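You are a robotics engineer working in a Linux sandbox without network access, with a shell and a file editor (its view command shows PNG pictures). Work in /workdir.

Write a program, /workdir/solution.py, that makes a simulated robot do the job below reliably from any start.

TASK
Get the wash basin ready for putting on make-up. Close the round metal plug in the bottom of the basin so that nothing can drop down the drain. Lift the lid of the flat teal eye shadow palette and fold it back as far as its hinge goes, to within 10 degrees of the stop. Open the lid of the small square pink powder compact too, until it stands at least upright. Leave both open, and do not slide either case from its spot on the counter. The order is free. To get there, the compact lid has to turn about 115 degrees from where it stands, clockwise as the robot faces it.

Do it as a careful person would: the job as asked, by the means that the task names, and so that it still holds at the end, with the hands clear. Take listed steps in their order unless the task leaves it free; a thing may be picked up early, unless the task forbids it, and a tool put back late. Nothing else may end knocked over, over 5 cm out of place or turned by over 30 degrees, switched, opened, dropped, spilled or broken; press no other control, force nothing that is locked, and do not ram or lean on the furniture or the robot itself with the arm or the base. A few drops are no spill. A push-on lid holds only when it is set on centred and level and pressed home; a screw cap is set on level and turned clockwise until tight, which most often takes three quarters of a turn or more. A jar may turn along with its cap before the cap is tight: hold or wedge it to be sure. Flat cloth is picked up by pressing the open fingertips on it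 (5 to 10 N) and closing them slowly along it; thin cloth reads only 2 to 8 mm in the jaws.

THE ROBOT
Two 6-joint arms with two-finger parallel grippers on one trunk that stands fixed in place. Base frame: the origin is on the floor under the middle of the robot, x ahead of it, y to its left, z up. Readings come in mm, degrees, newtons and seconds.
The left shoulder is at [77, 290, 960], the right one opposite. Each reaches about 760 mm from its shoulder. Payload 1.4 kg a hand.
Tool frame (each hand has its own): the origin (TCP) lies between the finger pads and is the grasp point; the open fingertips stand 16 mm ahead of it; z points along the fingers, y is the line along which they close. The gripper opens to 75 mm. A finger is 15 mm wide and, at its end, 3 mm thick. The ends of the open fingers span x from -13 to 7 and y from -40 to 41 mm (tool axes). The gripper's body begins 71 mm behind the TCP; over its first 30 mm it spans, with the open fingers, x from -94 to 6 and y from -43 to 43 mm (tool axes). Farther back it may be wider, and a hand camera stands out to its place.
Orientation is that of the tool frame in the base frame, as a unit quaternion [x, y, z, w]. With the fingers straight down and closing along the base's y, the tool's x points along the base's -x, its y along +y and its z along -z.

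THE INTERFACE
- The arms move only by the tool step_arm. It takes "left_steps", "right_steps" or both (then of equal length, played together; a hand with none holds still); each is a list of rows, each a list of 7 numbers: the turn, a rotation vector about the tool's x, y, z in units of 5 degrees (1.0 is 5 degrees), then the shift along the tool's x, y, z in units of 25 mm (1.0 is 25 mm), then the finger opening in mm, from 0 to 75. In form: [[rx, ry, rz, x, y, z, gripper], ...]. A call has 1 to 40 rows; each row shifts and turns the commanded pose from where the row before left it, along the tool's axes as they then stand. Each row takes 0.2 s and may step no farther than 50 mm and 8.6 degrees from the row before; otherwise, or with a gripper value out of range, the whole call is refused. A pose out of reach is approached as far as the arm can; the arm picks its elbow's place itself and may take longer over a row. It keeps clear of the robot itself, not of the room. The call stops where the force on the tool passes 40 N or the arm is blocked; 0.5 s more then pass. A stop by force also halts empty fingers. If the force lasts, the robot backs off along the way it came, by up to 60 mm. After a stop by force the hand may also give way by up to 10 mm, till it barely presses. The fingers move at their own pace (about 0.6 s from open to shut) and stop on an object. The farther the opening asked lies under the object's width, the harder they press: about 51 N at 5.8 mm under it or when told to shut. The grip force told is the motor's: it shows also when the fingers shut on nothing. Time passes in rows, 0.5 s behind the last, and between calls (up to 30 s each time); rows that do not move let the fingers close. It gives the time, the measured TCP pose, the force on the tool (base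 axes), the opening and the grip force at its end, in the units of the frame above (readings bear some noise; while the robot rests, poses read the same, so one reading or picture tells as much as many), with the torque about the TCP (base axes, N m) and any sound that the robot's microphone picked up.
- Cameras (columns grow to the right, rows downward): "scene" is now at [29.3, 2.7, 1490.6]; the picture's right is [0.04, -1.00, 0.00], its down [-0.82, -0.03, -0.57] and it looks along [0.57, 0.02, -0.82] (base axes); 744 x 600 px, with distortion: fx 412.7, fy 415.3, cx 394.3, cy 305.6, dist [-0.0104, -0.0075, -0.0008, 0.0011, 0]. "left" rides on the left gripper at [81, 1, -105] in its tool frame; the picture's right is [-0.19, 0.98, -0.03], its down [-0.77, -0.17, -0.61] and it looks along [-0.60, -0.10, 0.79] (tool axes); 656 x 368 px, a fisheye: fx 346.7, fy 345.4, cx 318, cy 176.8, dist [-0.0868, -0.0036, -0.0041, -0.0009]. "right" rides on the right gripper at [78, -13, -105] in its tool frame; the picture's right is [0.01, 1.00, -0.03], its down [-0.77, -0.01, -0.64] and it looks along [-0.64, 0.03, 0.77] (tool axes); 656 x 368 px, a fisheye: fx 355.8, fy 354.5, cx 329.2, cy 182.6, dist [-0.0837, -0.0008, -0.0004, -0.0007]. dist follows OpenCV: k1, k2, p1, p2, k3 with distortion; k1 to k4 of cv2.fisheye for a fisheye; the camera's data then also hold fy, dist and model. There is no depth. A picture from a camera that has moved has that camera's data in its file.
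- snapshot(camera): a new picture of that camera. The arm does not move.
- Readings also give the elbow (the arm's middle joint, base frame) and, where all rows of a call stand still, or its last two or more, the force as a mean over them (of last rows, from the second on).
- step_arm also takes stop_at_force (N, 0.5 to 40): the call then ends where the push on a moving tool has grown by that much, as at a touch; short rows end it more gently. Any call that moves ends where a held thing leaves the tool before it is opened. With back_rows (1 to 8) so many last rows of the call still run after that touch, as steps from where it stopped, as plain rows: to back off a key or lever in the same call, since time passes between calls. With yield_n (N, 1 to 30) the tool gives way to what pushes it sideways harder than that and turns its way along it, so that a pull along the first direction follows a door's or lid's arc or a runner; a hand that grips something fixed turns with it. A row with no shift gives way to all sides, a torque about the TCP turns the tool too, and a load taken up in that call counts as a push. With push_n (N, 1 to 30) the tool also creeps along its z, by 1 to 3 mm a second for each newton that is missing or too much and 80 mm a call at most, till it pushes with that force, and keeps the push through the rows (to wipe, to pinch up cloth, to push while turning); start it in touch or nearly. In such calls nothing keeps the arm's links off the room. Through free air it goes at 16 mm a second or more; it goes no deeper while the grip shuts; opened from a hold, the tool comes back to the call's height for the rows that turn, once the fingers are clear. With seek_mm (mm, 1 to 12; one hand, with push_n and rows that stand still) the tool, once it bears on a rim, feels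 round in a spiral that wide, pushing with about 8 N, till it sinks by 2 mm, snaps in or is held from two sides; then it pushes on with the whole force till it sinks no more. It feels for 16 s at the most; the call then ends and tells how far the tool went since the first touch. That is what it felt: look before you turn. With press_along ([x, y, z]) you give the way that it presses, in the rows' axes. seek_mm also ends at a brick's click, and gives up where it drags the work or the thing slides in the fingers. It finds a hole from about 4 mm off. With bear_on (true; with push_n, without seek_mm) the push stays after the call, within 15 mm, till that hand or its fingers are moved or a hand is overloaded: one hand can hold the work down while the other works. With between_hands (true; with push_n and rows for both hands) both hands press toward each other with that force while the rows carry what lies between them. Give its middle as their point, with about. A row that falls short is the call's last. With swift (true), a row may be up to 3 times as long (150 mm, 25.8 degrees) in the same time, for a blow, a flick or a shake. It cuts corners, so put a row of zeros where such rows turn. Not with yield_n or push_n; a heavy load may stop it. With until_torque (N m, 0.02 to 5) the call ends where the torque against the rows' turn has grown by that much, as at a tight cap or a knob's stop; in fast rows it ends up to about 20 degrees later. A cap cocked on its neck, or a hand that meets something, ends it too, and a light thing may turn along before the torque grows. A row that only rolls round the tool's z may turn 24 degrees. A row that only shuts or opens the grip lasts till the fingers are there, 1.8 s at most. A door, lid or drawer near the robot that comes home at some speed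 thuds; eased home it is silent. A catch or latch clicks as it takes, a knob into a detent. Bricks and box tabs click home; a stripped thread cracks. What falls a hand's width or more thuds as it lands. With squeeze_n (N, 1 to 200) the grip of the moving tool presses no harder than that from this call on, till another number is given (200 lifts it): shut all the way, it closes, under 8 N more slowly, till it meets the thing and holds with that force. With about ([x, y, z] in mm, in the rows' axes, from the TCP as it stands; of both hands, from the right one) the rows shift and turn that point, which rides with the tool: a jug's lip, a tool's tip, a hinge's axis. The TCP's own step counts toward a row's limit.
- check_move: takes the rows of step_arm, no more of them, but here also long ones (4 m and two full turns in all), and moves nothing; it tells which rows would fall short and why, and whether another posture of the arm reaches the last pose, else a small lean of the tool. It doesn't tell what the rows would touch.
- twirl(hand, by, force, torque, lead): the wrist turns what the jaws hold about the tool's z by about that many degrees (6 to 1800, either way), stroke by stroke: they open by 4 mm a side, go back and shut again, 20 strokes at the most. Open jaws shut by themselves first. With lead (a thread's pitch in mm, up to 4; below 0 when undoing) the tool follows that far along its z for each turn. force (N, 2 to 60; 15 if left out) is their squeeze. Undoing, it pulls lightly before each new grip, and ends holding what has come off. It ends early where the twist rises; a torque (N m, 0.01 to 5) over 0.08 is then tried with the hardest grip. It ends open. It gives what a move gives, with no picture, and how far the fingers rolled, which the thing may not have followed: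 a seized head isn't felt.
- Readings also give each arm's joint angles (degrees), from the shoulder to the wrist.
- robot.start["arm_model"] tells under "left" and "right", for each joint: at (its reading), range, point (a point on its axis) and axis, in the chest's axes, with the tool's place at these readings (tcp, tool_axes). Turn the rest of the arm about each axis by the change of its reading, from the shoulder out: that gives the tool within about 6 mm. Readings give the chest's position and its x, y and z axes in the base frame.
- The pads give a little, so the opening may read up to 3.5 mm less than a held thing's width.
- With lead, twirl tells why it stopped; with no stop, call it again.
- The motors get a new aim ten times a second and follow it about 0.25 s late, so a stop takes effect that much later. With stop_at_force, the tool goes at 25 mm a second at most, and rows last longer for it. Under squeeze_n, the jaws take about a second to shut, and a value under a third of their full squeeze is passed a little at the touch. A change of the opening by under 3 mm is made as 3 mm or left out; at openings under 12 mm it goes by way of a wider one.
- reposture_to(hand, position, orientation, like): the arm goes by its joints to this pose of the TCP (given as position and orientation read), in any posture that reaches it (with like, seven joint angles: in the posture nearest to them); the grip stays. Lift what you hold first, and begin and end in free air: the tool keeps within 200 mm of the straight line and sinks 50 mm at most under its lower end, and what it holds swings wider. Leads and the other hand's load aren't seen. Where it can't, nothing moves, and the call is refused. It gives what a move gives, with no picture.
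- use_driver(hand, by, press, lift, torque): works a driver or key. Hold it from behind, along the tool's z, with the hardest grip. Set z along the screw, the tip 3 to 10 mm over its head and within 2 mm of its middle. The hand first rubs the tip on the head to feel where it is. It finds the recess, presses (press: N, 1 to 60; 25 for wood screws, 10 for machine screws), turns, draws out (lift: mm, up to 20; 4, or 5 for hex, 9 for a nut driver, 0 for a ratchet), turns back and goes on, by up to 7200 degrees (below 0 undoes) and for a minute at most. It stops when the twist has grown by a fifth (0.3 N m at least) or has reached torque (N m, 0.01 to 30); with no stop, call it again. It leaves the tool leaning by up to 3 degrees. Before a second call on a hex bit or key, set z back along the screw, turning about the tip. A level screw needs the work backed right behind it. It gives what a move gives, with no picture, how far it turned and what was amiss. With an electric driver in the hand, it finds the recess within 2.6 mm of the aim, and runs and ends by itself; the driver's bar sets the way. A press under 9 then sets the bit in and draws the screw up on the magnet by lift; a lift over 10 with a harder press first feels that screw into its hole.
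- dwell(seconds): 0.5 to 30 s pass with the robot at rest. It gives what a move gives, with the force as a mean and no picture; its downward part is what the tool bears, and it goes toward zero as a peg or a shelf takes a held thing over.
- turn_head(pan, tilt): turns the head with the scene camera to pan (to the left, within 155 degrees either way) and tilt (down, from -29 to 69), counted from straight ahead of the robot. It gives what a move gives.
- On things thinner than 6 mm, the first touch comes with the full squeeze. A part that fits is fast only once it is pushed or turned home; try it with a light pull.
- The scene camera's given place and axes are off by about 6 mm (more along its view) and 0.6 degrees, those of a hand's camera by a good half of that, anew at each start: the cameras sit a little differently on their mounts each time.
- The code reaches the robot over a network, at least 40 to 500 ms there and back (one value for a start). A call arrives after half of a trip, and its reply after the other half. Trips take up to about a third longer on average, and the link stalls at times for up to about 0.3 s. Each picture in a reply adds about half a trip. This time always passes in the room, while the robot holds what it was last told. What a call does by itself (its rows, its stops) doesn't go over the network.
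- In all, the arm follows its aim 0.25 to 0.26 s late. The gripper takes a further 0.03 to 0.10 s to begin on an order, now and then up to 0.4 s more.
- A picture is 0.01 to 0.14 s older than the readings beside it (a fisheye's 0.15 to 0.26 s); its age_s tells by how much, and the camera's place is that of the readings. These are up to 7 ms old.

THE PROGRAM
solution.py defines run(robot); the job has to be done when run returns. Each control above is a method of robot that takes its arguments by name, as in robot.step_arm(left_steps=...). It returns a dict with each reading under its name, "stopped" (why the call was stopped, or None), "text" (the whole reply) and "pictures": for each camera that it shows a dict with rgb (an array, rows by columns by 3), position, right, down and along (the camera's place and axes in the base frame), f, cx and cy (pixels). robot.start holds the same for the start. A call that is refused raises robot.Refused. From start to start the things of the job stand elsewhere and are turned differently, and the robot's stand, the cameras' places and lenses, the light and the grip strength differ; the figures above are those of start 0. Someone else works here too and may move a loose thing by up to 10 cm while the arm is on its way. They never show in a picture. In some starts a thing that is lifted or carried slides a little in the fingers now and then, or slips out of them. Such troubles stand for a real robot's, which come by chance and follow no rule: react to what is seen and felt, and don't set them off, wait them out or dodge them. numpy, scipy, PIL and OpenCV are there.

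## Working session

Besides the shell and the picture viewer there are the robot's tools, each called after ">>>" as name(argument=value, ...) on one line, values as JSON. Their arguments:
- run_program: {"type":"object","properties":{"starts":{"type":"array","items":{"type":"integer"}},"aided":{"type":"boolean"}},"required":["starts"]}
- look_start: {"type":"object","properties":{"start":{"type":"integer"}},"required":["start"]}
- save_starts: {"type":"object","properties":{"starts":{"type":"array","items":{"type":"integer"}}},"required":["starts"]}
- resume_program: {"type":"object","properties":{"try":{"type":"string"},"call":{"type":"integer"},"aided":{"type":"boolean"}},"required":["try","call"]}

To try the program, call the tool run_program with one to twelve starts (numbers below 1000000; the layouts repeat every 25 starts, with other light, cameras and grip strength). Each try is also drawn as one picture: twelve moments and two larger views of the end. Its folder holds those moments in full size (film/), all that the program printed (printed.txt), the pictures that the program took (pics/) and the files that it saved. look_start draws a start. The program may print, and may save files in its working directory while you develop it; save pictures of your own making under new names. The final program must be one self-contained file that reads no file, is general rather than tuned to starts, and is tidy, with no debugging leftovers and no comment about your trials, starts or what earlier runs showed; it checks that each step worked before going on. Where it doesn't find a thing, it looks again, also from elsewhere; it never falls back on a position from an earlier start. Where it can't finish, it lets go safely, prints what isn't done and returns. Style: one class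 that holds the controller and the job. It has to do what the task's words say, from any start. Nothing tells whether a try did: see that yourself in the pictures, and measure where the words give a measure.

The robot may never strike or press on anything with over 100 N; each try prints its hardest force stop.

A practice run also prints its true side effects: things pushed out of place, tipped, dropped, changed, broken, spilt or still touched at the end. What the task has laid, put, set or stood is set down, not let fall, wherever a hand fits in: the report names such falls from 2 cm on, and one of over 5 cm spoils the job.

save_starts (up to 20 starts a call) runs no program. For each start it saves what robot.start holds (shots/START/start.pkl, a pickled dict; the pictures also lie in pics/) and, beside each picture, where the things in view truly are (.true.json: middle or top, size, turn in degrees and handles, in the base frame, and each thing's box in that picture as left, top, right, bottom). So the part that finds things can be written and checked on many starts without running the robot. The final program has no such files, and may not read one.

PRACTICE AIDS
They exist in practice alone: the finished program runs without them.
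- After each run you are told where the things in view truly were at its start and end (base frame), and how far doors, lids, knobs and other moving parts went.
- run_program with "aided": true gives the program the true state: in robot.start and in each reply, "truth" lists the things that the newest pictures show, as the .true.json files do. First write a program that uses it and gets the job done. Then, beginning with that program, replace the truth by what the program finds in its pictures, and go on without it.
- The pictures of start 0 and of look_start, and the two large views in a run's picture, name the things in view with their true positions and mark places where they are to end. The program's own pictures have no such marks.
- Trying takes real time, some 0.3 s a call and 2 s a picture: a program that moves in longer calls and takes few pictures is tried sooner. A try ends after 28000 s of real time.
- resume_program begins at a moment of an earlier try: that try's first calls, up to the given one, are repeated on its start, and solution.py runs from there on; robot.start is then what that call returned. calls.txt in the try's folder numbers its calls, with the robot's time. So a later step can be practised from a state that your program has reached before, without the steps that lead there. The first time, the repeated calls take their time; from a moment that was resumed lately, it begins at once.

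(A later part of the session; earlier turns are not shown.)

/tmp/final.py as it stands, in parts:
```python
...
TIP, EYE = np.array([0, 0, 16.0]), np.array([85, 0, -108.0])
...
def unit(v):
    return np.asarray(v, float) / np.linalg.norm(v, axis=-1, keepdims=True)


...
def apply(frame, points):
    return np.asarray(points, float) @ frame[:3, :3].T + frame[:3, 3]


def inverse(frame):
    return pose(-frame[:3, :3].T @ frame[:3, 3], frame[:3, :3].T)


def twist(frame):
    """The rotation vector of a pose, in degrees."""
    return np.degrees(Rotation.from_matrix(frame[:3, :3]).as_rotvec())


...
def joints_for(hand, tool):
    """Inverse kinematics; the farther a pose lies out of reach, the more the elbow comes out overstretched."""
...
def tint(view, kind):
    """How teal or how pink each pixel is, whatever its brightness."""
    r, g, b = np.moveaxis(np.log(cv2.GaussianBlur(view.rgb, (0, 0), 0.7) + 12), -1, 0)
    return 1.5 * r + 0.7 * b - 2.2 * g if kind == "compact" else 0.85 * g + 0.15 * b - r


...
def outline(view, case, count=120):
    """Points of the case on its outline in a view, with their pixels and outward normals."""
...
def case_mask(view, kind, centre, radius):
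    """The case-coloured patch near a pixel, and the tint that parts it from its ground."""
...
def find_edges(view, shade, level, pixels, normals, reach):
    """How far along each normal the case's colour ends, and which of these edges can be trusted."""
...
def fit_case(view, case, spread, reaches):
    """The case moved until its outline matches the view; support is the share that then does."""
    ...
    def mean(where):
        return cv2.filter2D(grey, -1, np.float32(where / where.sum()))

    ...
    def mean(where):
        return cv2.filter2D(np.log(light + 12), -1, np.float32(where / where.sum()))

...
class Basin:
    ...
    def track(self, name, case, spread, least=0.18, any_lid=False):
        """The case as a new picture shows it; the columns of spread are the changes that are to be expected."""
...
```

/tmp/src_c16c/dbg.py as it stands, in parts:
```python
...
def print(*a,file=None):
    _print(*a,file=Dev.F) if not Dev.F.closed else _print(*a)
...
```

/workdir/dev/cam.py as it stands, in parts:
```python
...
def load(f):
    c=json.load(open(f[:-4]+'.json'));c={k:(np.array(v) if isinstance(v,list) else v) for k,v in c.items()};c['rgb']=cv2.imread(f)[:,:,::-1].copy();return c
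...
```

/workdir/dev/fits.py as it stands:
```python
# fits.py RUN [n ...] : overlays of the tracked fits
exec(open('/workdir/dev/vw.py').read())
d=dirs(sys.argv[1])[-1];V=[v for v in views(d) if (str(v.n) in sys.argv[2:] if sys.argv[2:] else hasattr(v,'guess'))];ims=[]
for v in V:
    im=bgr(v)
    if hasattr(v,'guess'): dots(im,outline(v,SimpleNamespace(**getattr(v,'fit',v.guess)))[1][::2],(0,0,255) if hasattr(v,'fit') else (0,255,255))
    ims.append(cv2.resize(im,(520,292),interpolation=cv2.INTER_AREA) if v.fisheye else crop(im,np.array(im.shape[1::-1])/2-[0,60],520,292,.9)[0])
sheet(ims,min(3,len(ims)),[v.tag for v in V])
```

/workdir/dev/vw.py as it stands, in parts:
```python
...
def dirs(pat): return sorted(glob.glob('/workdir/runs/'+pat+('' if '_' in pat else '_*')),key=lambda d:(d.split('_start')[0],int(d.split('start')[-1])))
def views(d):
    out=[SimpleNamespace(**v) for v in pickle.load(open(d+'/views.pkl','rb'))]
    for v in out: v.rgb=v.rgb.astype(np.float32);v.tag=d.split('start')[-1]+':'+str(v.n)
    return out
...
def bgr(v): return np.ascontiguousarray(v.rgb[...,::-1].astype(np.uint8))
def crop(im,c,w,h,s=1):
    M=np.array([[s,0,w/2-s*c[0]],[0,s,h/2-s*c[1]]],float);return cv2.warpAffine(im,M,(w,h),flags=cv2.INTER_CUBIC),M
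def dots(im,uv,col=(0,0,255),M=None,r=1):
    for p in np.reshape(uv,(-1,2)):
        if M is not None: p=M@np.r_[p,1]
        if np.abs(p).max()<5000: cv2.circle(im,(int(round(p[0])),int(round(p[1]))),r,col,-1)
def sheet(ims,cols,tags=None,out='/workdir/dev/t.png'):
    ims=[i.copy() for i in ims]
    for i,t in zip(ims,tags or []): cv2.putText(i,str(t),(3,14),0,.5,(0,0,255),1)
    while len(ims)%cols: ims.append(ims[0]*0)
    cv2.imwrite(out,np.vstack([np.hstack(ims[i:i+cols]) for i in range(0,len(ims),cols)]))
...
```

View /workdir/dev/t.png

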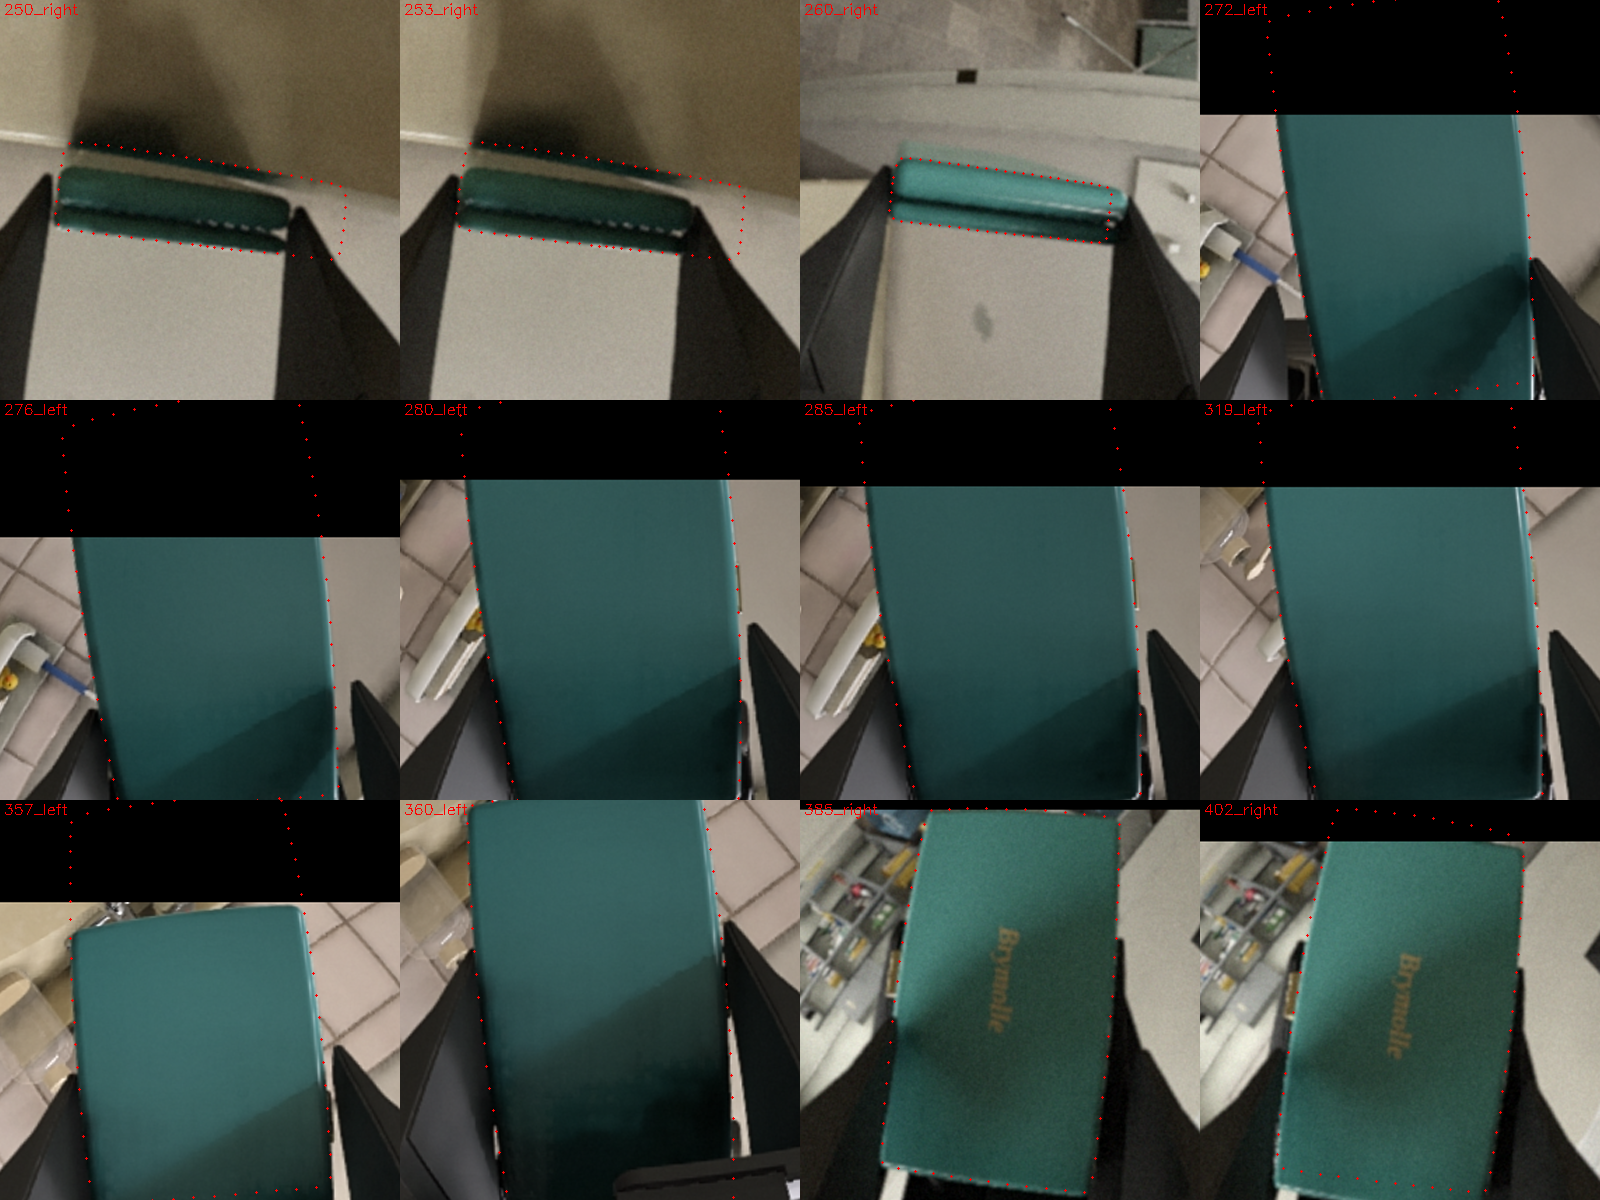

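```bash
cd /workdir; cat > dev/st1.py <<'E'
import glob,re,sys,numpy as np
rows=[]
for d in sorted(glob.glob('/workdir/runs/*/track.txt')):
    run=int(d.split('/')[-2].split('_')[0])
    if run<int(sys.argv[1]): continue
    takes=[];
    for l in open(d):
        if l.startswith('TAKE'):
            v=[np.fromstring(x,sep=' ') for x in re.findall(r'\[([^\]]*)\]',l)];w=l.split()
            takes.append(dict(kind=w[1],h=w[2][0],tip=v[0],z=v[1],lines=[],ev=[]))
        elif takes and ' sup ' in l and not l.startswith('CHECK'):
            v=[np.fromstring(x,sep=' ') for x in re.findall(r'\[([^\]]*)\]',l)];w=l.split()
            if w[1]!='s': takes[-1]['lines'].append(dict(n=int(w[0]),h=w[1],sup=float(w[3]),k=float(w[4][1:]),L=float(w[5][1:]),p=v[0],y=v[1],w=float(w[-2]),true=w[-1]))
        elif takes and ('Trying' in l or 'Not done' in l): takes[-1]['ev'].append(l.strip()[-32:])
    for a,b in zip(takes,takes[1:]):
        if a['z'][2]>50:
            L=[x for x in a['lines'] if x['h']==a['h']]
            if len(L)<5 or a['ev'] or L[-1]['L']: continue
            x=L[-3];half=(70 if a['kind']=='palette' else 55)*x['k']/2
            out=[]
            for x in (L[-4],L[-3],L[-1]):
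                z=x['p'][2]+5.5*abs(a['z'][0])/100;t=x['y'][2]/57.3*half;out+=[(z+t)/x['k'],(z-t)/x['k']]
            rows.append((max(out[2:4]),d.split('/')[-2],a['kind'][0],a['h'],np.round(out,1),L[-3]['sup'],round(L[-3]['w']+.4-2*half,1),b['ev'],b['lines'][-1]['true'] if b['lines'] else None))
rows.sort(key=lambda r:-r[0]);print(len(rows),np.percentile([r[0] for r in rows],[5,25,50,75,95]),np.percentile([r[6] for r in rows],[0,5,25,50,75,95,100]))
for i,r in enumerate(rows):
    if i<30 or r[7] or abs(r[6])>1.2: print(i,*r[1:])
E
python dev/st1.py 80 2>&1 | grep -v Deprec | cut -c1-170
```

```text
142 [ 6.21041545  8.17463108  9.18804843 10.29806115 11.8874    ] [-75.2    -1.395  -0.6    -0.3    -0.      0.89    1.9  ]
0 092_start108 c r [13.7  8.  15.6  9.8 14.3  8.6] 0.87 0.3 ['compact has slipped from a hand.'] 0.1
1 114_start300 c r [ 7.3 13.1  6.5 14.2  7.1 15.7] 0.67 1.4 ['compact has slipped from a hand.'] -0.0
2 090_start49 p r [10.7 12.  11.2 12.5 12.8 11.6] 0.62 -0.0 [] 50.4
3 092_start109 c r [ 7.3 11.1  7.6 12.4  5.2 11.9] 0.74 0.4 [] 61.9
4 103_start43 p r [ 6.2  8.6  8.6 12.3 12.1 13.4] 0.76 -0.2 [] 42.6
5 090_start46 c r [ 5.7  9.5  6.4 12.1  5.7 13.4] 0.79 0.7 [] 64.6
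6 092_start100 c r [ 8.9  9.9 10.2 12.1  8.8 10.7] 0.76 -0.4 [] 60.3
7 101_start130 p r [ 8.5 10.9  8.2 11.9  7.1 12. ] 0.64 -0.4 [] 68.8
8 093_start117 c l [ 8.4 10.3 10.8 11.7  7.4  9.3] 0.65 0.1 [] 60.2
9 103_start105 p r [ 9.3 10.5 10.3 11.5  9.8 11. ] 0.74 -0.2 [] 64.0
10 106_start205 p r [ 9.8 11.  10.2 11.4  9.6 10.8] 0.74 -0.2 [] 62.3
11 091_start54 p r [11.3 10.1 11.4 10.2 10.3 10.3] 0.74 -0.3 [] 70.4
12 106_start204 c r [ 5.4  8.2  5.6 11.4  6.1 13.8] 0.75 0.7 [] 63.9
13 103_start49 p r [ 8.4 10.8  8.9 11.3  8.3 10.7] 0.76 -0.4 [] 60.3
14 083_start41 c r [ 8.8  6.9 11.2  9.2 12.1  7.3] 0.66 0.0 ['compact has slipped from a hand.'] 0.0
15 083_start46 c r [ 7.8  7.8  9.2 11.1  8.4 13.2] 0.69 0.4 [] 61.9
16 094_start129 c r [ 9.1  8.2 11.1 10.2 11.8 10.8] 0.68 -0.6 [] 60.2
17 114_start304 c r [ 6.5  7.5  7.3 11.1  6.4 13.1] 0.65 0.5 [] 64.1
18 090_start41 c r [10.3 11.3 10.1 11.1 10.9  9.9] 0.68 -0.4 [] 60.7
19 092_start103 c l [ 9.7  9.7 10.  11.  10.9 10.9] 0.79 -0.1 [] 58.8
20 106_start203 p r [ 8.1 10.5  8.5 10.9  7.4  8.6] 0.81 -0.4 [] 54.6
21 106_start216 c r [ 8.   7.1 10.9  9.9 11.9  9.9] 0.67 -0.4 [] 60.4
22 106_start200 c r [ 7.5  9.4  9.9 10.8  7.8  9.7] 0.7 -0.2 [] 59.6
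23 106_start213 p r [ 8.6  9.8  9.6 10.8 10.9  9.7] 0.85 -0.7 [] 64.7
24 090_start46 p r [ 8.8  8.8  9.5 10.7  8.3  9.5] 0.57 -0.7 [] 57.5
25 093_start118 c r [ 7.4 10.3  6.8 10.6  5.4  9.2] 0.82 0.1 [] 59.0
26 114_start303 c l [ 9.9  9.9 10.5 10.5 10.4 10.4] 0.73 1.2 [] 58.3
27 090_start56 c r [ 7.5  8.4 10.5 10.5  7.9  7.9] 0.88 0.7 [] 65.3
28 092_start101 p r [ 9.9  9.9  9.3 10.5 11.3  8.8] 0.61 0.4 [] 62.6
29 092_start103 p r [ 9.9  8.7 10.5  8.   7.1  3.4] 0.78 -0.8 [] 57.4
30 102_start105 p r [ 9.  10.3  9.2 10.5  8.9 10.1] 0.8 -1.6 [] 62.3
32 102_start130 p r [10.3 10.3 10.4 10.4  9.4 10.6] 0.57 -1.5 [] 63.8
57 092_start109 p r [ 9.6  7.1  9.6  7.1 10.5  6.8] 0.82 1.8 [] 69.3
59 092_start100 p r [ 7.3 10.9  8.3  9.5  7.3  9.7] 0.78 -1.6 [] 64.3
60 094_start124 p r [8.4 8.4 8.2 9.4 8.4 7.2] 0.79 -1.3 [] 55.5
62 093_start114 p r [ 8.9 11.4  8.2  9.4  7.5  8.7] 0.83 -0.3 ['eft hand has missed the palette.'] -0.0
64 093_start121 p r [8.3 8.3 9.3 8.1 8.5 7.3] 0.79 -1.3 [] 62.8
65 083_start46 p r [8.4 7.2 9.3 8.1 8.  5.6] 0.6 -1.4 [] 23.9
66 093_start113 c l [ 8.3 10.3  8.3  9.3  2.6  5.5] 0.88 -0.7 ['compact has slipped from a hand.'] 114.9
79 083_start42 c l [4.8 7.7 5.  8.8 2.9 8.6] 0.78 0.2 ['compact has slipped from a hand.'] 0.0
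93 102_start124 p r [7.7 8.9 7.3 8.5 6.  7.2] 0.75 -1.6 [] 62.6
116 083_start37 c r [7.  8.  6.7 7.6 3.2 7.1] 0.84 0.4 ['compact has slipped from a hand.'] 5.0
131 110_start223 p r [6.5 6.5 6.6 6.6 6.9 5.7] 0.63 -0.7 ["ers don't get round the palette."] 0.0
134 095_start116 p r [6.5 4.  6.2 3.8 7.3 6.1] 0.91 1.9 [] 53.2
136 093_start122 p r [5.6 6.8 4.5 5.7 6.9 4.5] 0.91 1.4 [] 58.6
138 083_start42 p r [5.3 5.3 5.  5.  5.1 3.8] 0.58 -1.4 ['eft hand has missed the palette.'] 0.0
139 090_start42 p r [4.9 2.5 4.3 3.1 4.9 2.5] 0.63 -2.8 ['palette has slipped from a hand.'] 3.7
141 106_start223 p r [  6.1  11.   -4.4 -10.5  -4.4 -10.5] 0.38 -75.2 ['eft camera has lost the palette.'] 0.0
```

```bash
cd /workdir; cat > dev/m3.py <<'E'
exec(open('/workdir/dev/vw.py').read())
for pat,lo,hi in (('114_start300',80,100),('114_start304',70,100)):
  V=[v for v in views(dirs(pat)[0]) if lo<=v.n<=hi and hasattr(v,'fit')]
  ref=[v for v in V if v.name=='right'][0].fit['frame']
  for v in V:
    f=v.fit['frame'];T=inverse(ref)@v.tools['right'];e=inverse(ref)@f
    print(v.n,v.name,'case',e[:3,3],twist(e),'tool',apply(T,TIP),np.degrees(T[:3,1]),'%.2f'%v.fit['support'],joints_for('right',v.tools['right']))
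E
python dev/m3.py; python dev/fits.py 114_start300 86 88 91 94 97 100 112 119
```

```text
80 left case [-21.6  -3.7 -10.6] [-2.7 -1.5 -0.7] tool [ 243.   155.6 -114.2] [ -5.4 -31.1  47.8] 0.93 [ 12.4 -32.   97.3  10.   70.3   0.3]
82 right case [0. 0. 0.] [0. 0. 0.] tool [-21.2  -1.6 -66.1] [ -1.2 -57.1   3.9] 0.88 [ 27.8  11.3 115.4 -56.4  40.8 -37.6]
84 right case [-0.4  0.7  0.8] [ 1.7 -0.7  0.1] tool [ -4.4  -0.5 -47. ] [ -0.3 -57.3   0. ] 0.89 [ 28.6   8.  113.6 -49.5  37.6 -40.6]
86 right case [-0.5  0.4  2.7] [-4.5  1.3  0.5] tool [-14.   -1.5 -30.8] [  0.6 -57.3  -0.8] 0.83 [ 31.    9.2 109.5 -43.2  39.6 -43.4]
88 right case [-1.2  0.4  3.7] [-5.5  1.9  0.1] tool [-18.1   0.1 -14.6] [  0.5 -57.1   4.8] 0.78 [ 33.4  11.7 109.8 -52.2  44.2 -36.2]
91 right case [-1.4  2.3  1.2] [-0.6  0.5  0.2] tool [-18.2   0.5   9.2] [  0.9 -56.9   6.6] 0.74 [ 36.8  11.6 107.4 -49.3  48.6 -36.1]
94 right case [-1.   1.4  1.4] [1.2 0.4 0. ] tool [-17.8   2.1   9.5] [  0.9 -56.9   6.8] 0.67 [ 36.8  11.6 107.3 -49.3  48.8 -35.9]
97 right case [-1.1  1.6  0.4] [ 3.8 -1.3 -1. ] tool [-17.8   2.1   9.5] [  0.9 -56.9   6.8] 0.72 [ 36.8  11.6 107.3 -49.3  48.8 -35.9]
100 right case [  24.1  -45.5 -130.9] [ -5. -25.  35.] tool [   7.6  -54.9 -129. ] [ 27.3 -46.2  20.1] 0.78 [ 23.9  -0.5 107.8   3.4  43.  -33.8]
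70 right case [0. 0. 0.] [0. 0. 0.] tool [ -5.5  -4.2 -48.6] [  0.3 -57.3   0.8] 0.96 [ 27.7 -10.3 130.3 -38.5  43.6 -53.4]
72 right case [-0.3 -1.3  0.7] [-6.7  1.4  0.3] tool [-11.7   0.9 -30.6] [  0.1 -57.3   0.7] 0.85 [ 30.1  -7.9 126.8 -37.8  45.3 -53.6]
75 right case [-1.6 -1.   1.4] [-9.6  2.8  0.1] tool [-19.   -3.  -15.7] [  0.6 -56.8   7.5] 0.88 [ 33.6  -4.3 128.8 -49.3  51.3 -46. ]
79 right case [-2.  -0.7  1.9] [-9.2  3.4  0. ] tool [-18.8  -0.5   6.5] [  0.1 -56.4  10.1] 0.81 [ 37.1  -2.2 127.4 -52.9  55.4 -44.1]
82 right case [-1.6 -0.1  0.2] [-6.2  3.2  0.4] tool [-18.1   0.8   6.7] [ -0.1 -56.3  10.4] 0.65 [ 37.2  -2.3 127.4 -53.1  55.6 -44. ]
85 right case [-1.7 -0.7  0.3] [-4.7  3.1  0.1] tool [-18.1   0.8   6.7] [ -0.1 -56.3  10.4] 0.64 [ 37.2  -2.3 127.4 -53.1  55.6 -44. ]
88 right case [-21.8 -73.1 -93.5] [ -4.1 -16.   42.1] tool [-35.6 -84.2 -91.4] [ 35.2 -42.4  15.7] 0.79 [ 26.3  -4.7 117.    2.3  44.8 -38. ]
90 left case [-15.6 -67.2 -86.6] [ -4.  -15.1  37.3] tool [-35.5 -84.9 -91.9] [ 35.3 -42.2  15.9] 0.92 [ 26.2  -4.7 117.    2.6  44.8 -37.8]
93 left case [-15.9 -67.  -86.2] [ -5.1 -15.4  36.6] tool [-35.5 -84.9 -91.9] [ 35.3 -42.2  15.9] 0.88 [ 26.2  -4.7 117.    2.6  44.8 -37.8]
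95 left case [-16.1 -66.7 -86.8] [ -5.4 -14.8  36.5] tool [-35.5 -84.9 -91.9] [ 35.3 -42.2  15.9] 0.86 [ 26.2  -4.7 117.    2.6  44.8 -37.8]
97 left case [-15.7 -66.3 -88. ] [ -4.6 -15.3  36.7] tool [-35.5 -84.9 -91.9] [ 35.3 -42.2  15.9] 0.84 [ 26.2  -4.7 117.    2.6  44.8 -37.8]
99 left case [-15.4 -66.2 -89.2] [ -3.2 -16.6  37.1] tool [-35.5 -84.9 -91.9] [ 35.3 -42.2  15.9] 0.84 [ 26.2  -4.7 117.    2.6  44.8 -37.8]
```

View /workdir/dev/t.png

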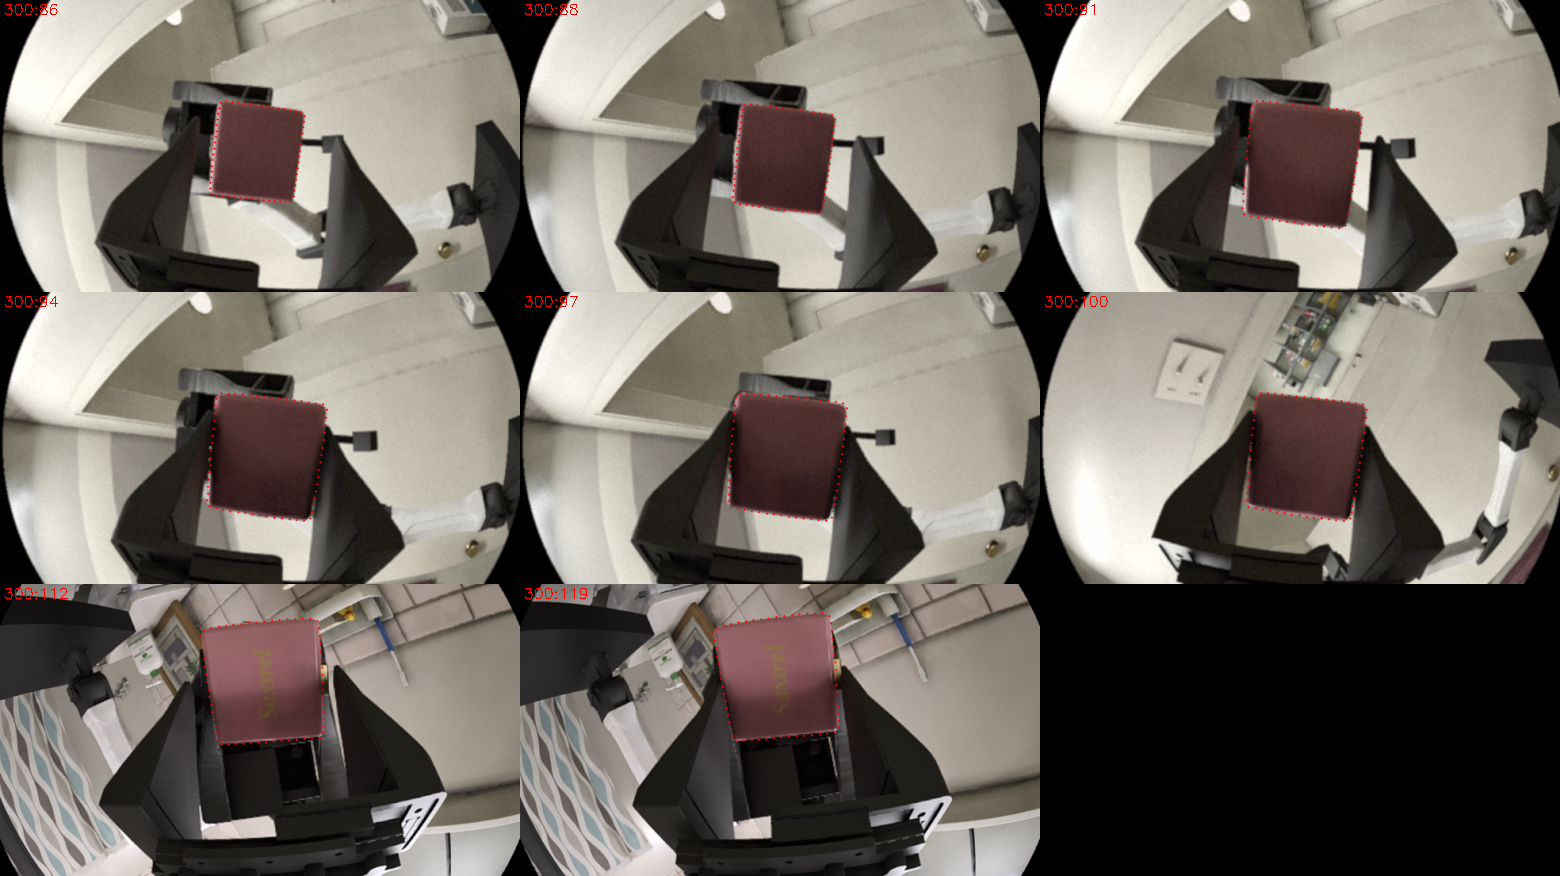

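```bash
cd /workdir; cat > dev/m4.py <<'E'
exec(open('/workdir/dev/vw.py').read())
import collections
R=collections.defaultdict(list)
for d in sum((dirs(a) for a in ('103','104','105','106','114')),[]):
    try: V=[SimpleNamespace(**v) for v in pickle.load(open(d+'/views.pkl','rb'))]
    except Exception: continue
    for a,b in zip(V,V[1:]):
        if a.name==b.name!='scene' and hasattr(a,'fit') and hasattr(b,'fit') and np.allclose(b.guess['frame'],a.fit['frame']) and not b.fit['lid'] and b.widths[b.name]>74:
            e=inverse(a.fit['frame'])@b.fit['frame'];T=inverse(b.fit['frame'])@b.tools[b.name];tip=apply(T,TIP)
            sight=unit(apply(inverse(b.fit['frame']),b.camera[:3,3])-10*Z)
            free=tip[2]>33 or tip[2]<-12
            R[b.fit['kind'],'free' if free else 'touch','edge' if abs(sight[2])<.35 else 'slant' if abs(sight[2])<.85 else 'face','below' if sight[2]<-.2 else 'above'].append(np.r_[apply(e,10*Z)-10*Z,twist(e),100*b.fit['support']])
for k in sorted(R): r=np.array(R[k]);print(k,len(r),'rms',np.sqrt((r[:,:6]**2).mean(0)),'max',np.abs(r[:,:6]).max(0),'sup %.0f'%r[:,6].mean())
E
python dev/m4.py; ls -d runs/*/views.pkl | cut -d/ -f2 | cut -d_ -f1 | uniq -c | tr '\n' ' '; nproc
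```

```text
('compact', 'free', 'face', 'above') 28 rms [0.9 0.9 1.3 0.8 0.9 0.2] max [2.7 1.5 3.2 1.8 2.  0.5] sup 92
('compact', 'free', 'face', 'below') 18 rms [1.  0.7 2.4 2.4 0.9 0.3] max [2.8 1.4 8.7 6.7 2.  0.7] sup 72
('compact', 'free', 'slant', 'above') 7 rms [1.1 0.9 1.  0.5 0.4 0.3] max [2.  1.7 1.7 1.2 0.8 0.6] sup 92
('compact', 'free', 'slant', 'below') 3 rms [0.3 0.7 2.2 1.  2.  0.6] max [0.4 1.2 3.4 1.3 3.3 1. ] sup 82
('compact', 'touch', 'face', 'above') 12 rms [0.6 3.4 0.5 1.2 0.6 0.2] max [ 1.6 11.   1.3  3.5  1.7  0.4] sup 91
('compact', 'touch', 'face', 'below') 11 rms [1.6 0.7 2.2 1.6 0.8 0.2] max [4.1 1.3 5.6 4.9 1.6 0.4] sup 68
('compact', 'touch', 'slant', 'above') 10 rms [1.7 2.1 1.2 1.  0.3 0.3] max [4.  5.  2.9 2.6 0.8 0.7] sup 84
('compact', 'touch', 'slant', 'below') 2 rms [1.5 2.4 2.4 0.2 1.8 0.3] max [1.6 3.3 2.5 0.3 2.6 0.4] sup 82
('palette', 'free', 'edge', 'above') 3 rms [1.  0.8 0.4 0.2 0.2 0.1] max [1.2 1.2 0.5 0.3 0.3 0.2] sup 95
('palette', 'free', 'face', 'below') 7 rms [0.9 1.5 1.  2.4 1.5 0.8] max [1.6 3.  1.7 4.8 2.6 1.5] sup 90
('palette', 'free', 'slant', 'above') 9 rms [1.4 1.3 0.9 0.3 0.2 0.1] max [3.7 1.6 1.6 0.4 0.4 0.2] sup 95
('palette', 'touch', 'edge', 'above') 11 rms [1.1 2.  1.  0.4 0.6 0.9] max [2.4 3.6 1.9 0.7 1.1 1.6] sup 56
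('palette', 'touch', 'face', 'below') 12 rms [1.1 1.1 1.4 0.8 0.8 0.5] max [2.5 3.2 3.2 1.8 1.9 1.2] sup 83
('palette', 'touch', 'slant', 'above') 14 rms [1.  1.3 1.  0.5 0.5 0.4] max [3.1 3.6 2.5 1.5 1.2 1.2] sup 52
     12 044       1 045       1 046       1 047       3 048       1 049       1 050       1 051       1 052       1 053       1 054       1 055       1 056       1 057       1 058       1 059       1 060       3 061       1 062       1 064       2 066       3 068       1 072       1 073       2 075      12 076       5 077       1 084       1 085       1 086       1 087       1 088       1 089       2 095       2 096       1 097       1 098       1 099       1 100       1 101       1 107       1 108       1 109       1 110       1 111       3 114 2
```

```bash
cd /workdir; cat > dev/m5.py <<'E'
exec(open('/workdir/dev/vw.py').read())
ims=[];tags=[]
for pat,ns in (('114_start300',(84,86,88,91)),('114_start304',(70,72,75,79))):
  for v in views(dirs(pat)[0]):
    if v.n in ns:
        c=SimpleNamespace(**v.fit);pts,P,N=outline(v,c)
        mask,level=case_mask(v,c.kind,P.mean(0),np.ptp(P,axis=0).max()/2+12)
        off,ok=find_edges(v,tint(v,c.kind),level,P,N,3)
        im,M=crop(np.uint8(255*(bgr(v)/255)**.7),P.mean(0),400,440,2.7);dots(im,P[::2],(0,0,255),M);dots(im,(P+N*off[:,None])[ok],(0,255,0),M,0);ims.append(im);tags.append(v.tag)
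sheet(ims,4,tags)
E
python dev/m5.py
```

```text
(no output)
```

View /workdir/dev/t.png

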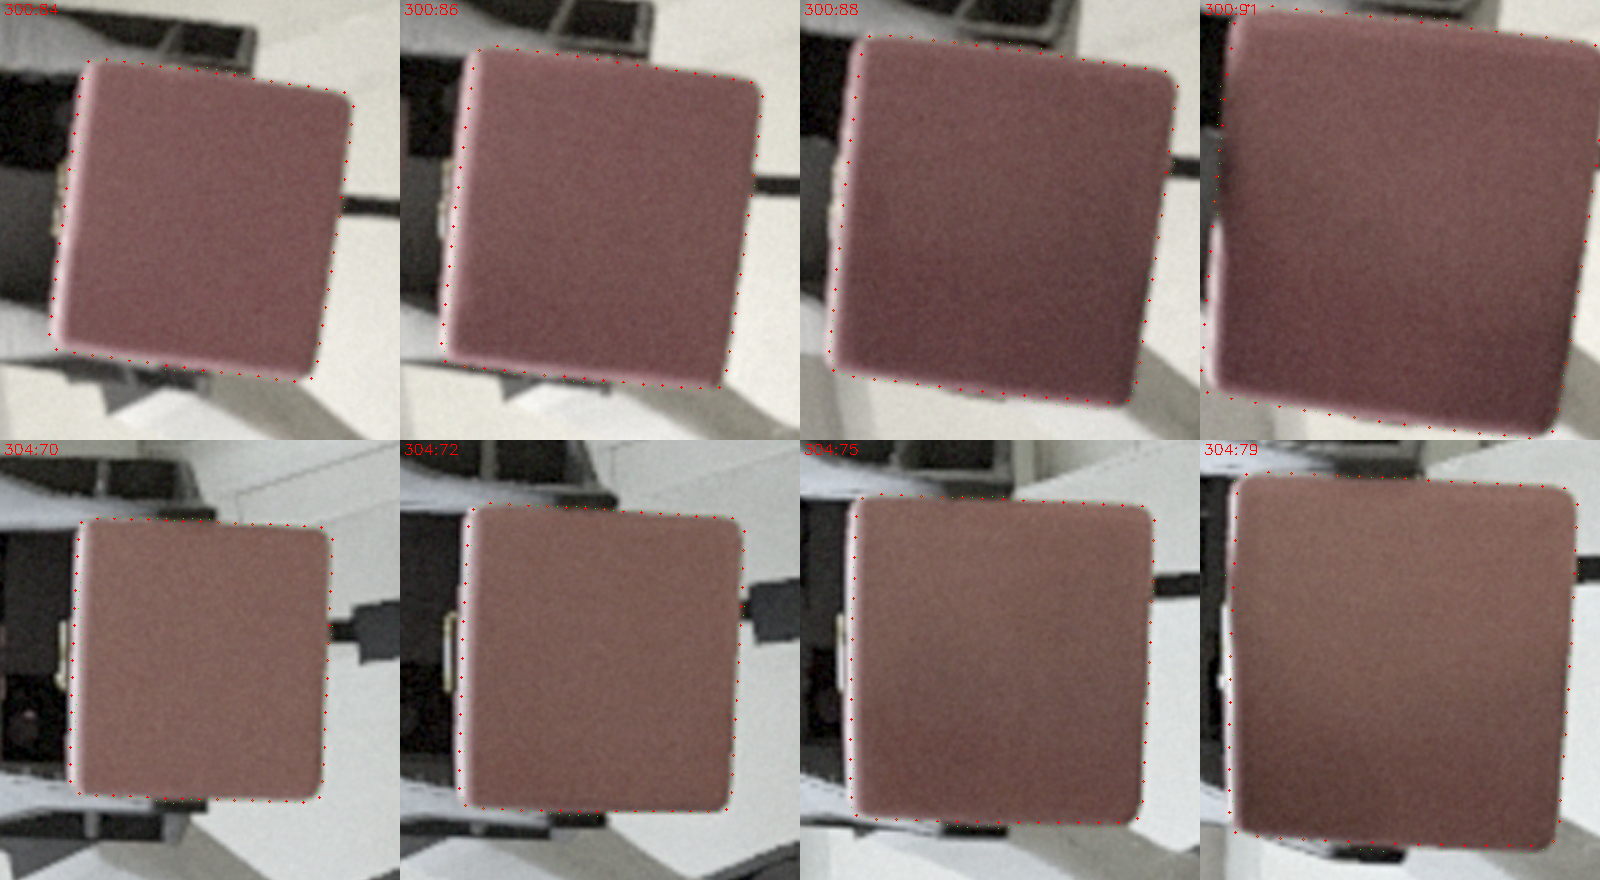

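```bash
cd /workdir; cat > dev/m6.py <<'E'
exec(open('/workdir/dev/vw.py').read())
for d in sum((dirs(a) for a in ('114','076','101','100','099','095','096')),[]):
    V=views(d);i=0
    while i<len(V):
        v=V[i];j=i
        if hasattr(v,'fit') and v.name!='scene' and v.widths[v.name]>74 and not v.fit['lid'] and apply(inverse(v.fit['frame']),v.camera[:3,3])[2]<0:
            while j+1<len(V) and V[j+1].name==v.name and V[j+1].widths[v.name]>74 and hasattr(V[j+1],'fit'): j+=1
            out=[]
            if v.fit['kind']=='compact':
              for s in (1.5,.6,.3):
                c=SimpleNamespace(**v.fit);r=[]
                for w in V[i+1:j+1]:
                    c=fit_case(w,c,np.diag([4,4,4,s,s,s,1.5]),(12,6,4,3));r.append(twist(inverse(v.fit['frame'])@c.frame)[0])
                out.append(np.array(r))
              print(v.tag,'holder %.1f'%twist(inverse(v.fit['frame'])@v.guess['frame'])[0],*out)
        i=j+1
E
python dev/m6.py
```

```text
300:82 holder -2.7 [ 1.7 -4.5 -5.5 -0.6] [-0.4 -0.9 -0.9 -0.2] [-0.1 -0.2 -0.2 -0. ]
300:282 holder -0.7 [0.2 0.9 0.9 0.1 0.2] [-0.   0.  -0.1 -0.2 -0.2] [-0.   0.  -0.  -0.1 -0.1]
300:307 holder -0.2 [ 0.5  0.6  0.4 -0.7 -1.9 -2.4] [ 0.1  0.  -0.2 -0.7 -1.1 -1.4] [-0.  -0.  -0.1 -0.2 -0.4 -0.5]
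300:340 holder 2.3 [0.8 2.1 3.5 3.8 4.2] [0.1 0.4 1.  1.2 1.6] [0.  0.1 0.2 0.4 0.5]
300:367 holder -0.4 [-0.3 -0.4 -0.8 -1.1 -0.6] [-0.1 -0.2 -0.3 -0.4 -0.4] [-0.  -0.1 -0.1 -0.1 -0.1]
303:69 holder 1.3 [-0.6  0.2  1.5  1.8  1.8] [-0.5 -0.1  0.3  1.5  1.8] [-0.2 -0.1  0.   0.8  1.2]
304:68 holder -3.6 [ 0.2 -6.6 -9.4 -9.1] [-0.5 -1.4 -0.8 -0.8] [-0.1 -0.3 -0.2 -0.2]Traceback (most recent call last):
  File "/workdir/dev/m6.py", line 3, in <module>
    V=views(d);i=0
  File "<string>", line 6, in views
FileNotFoundError: [Errno 2] No such file or directory: '/workdir/runs/101_start105/views.pkl'
```

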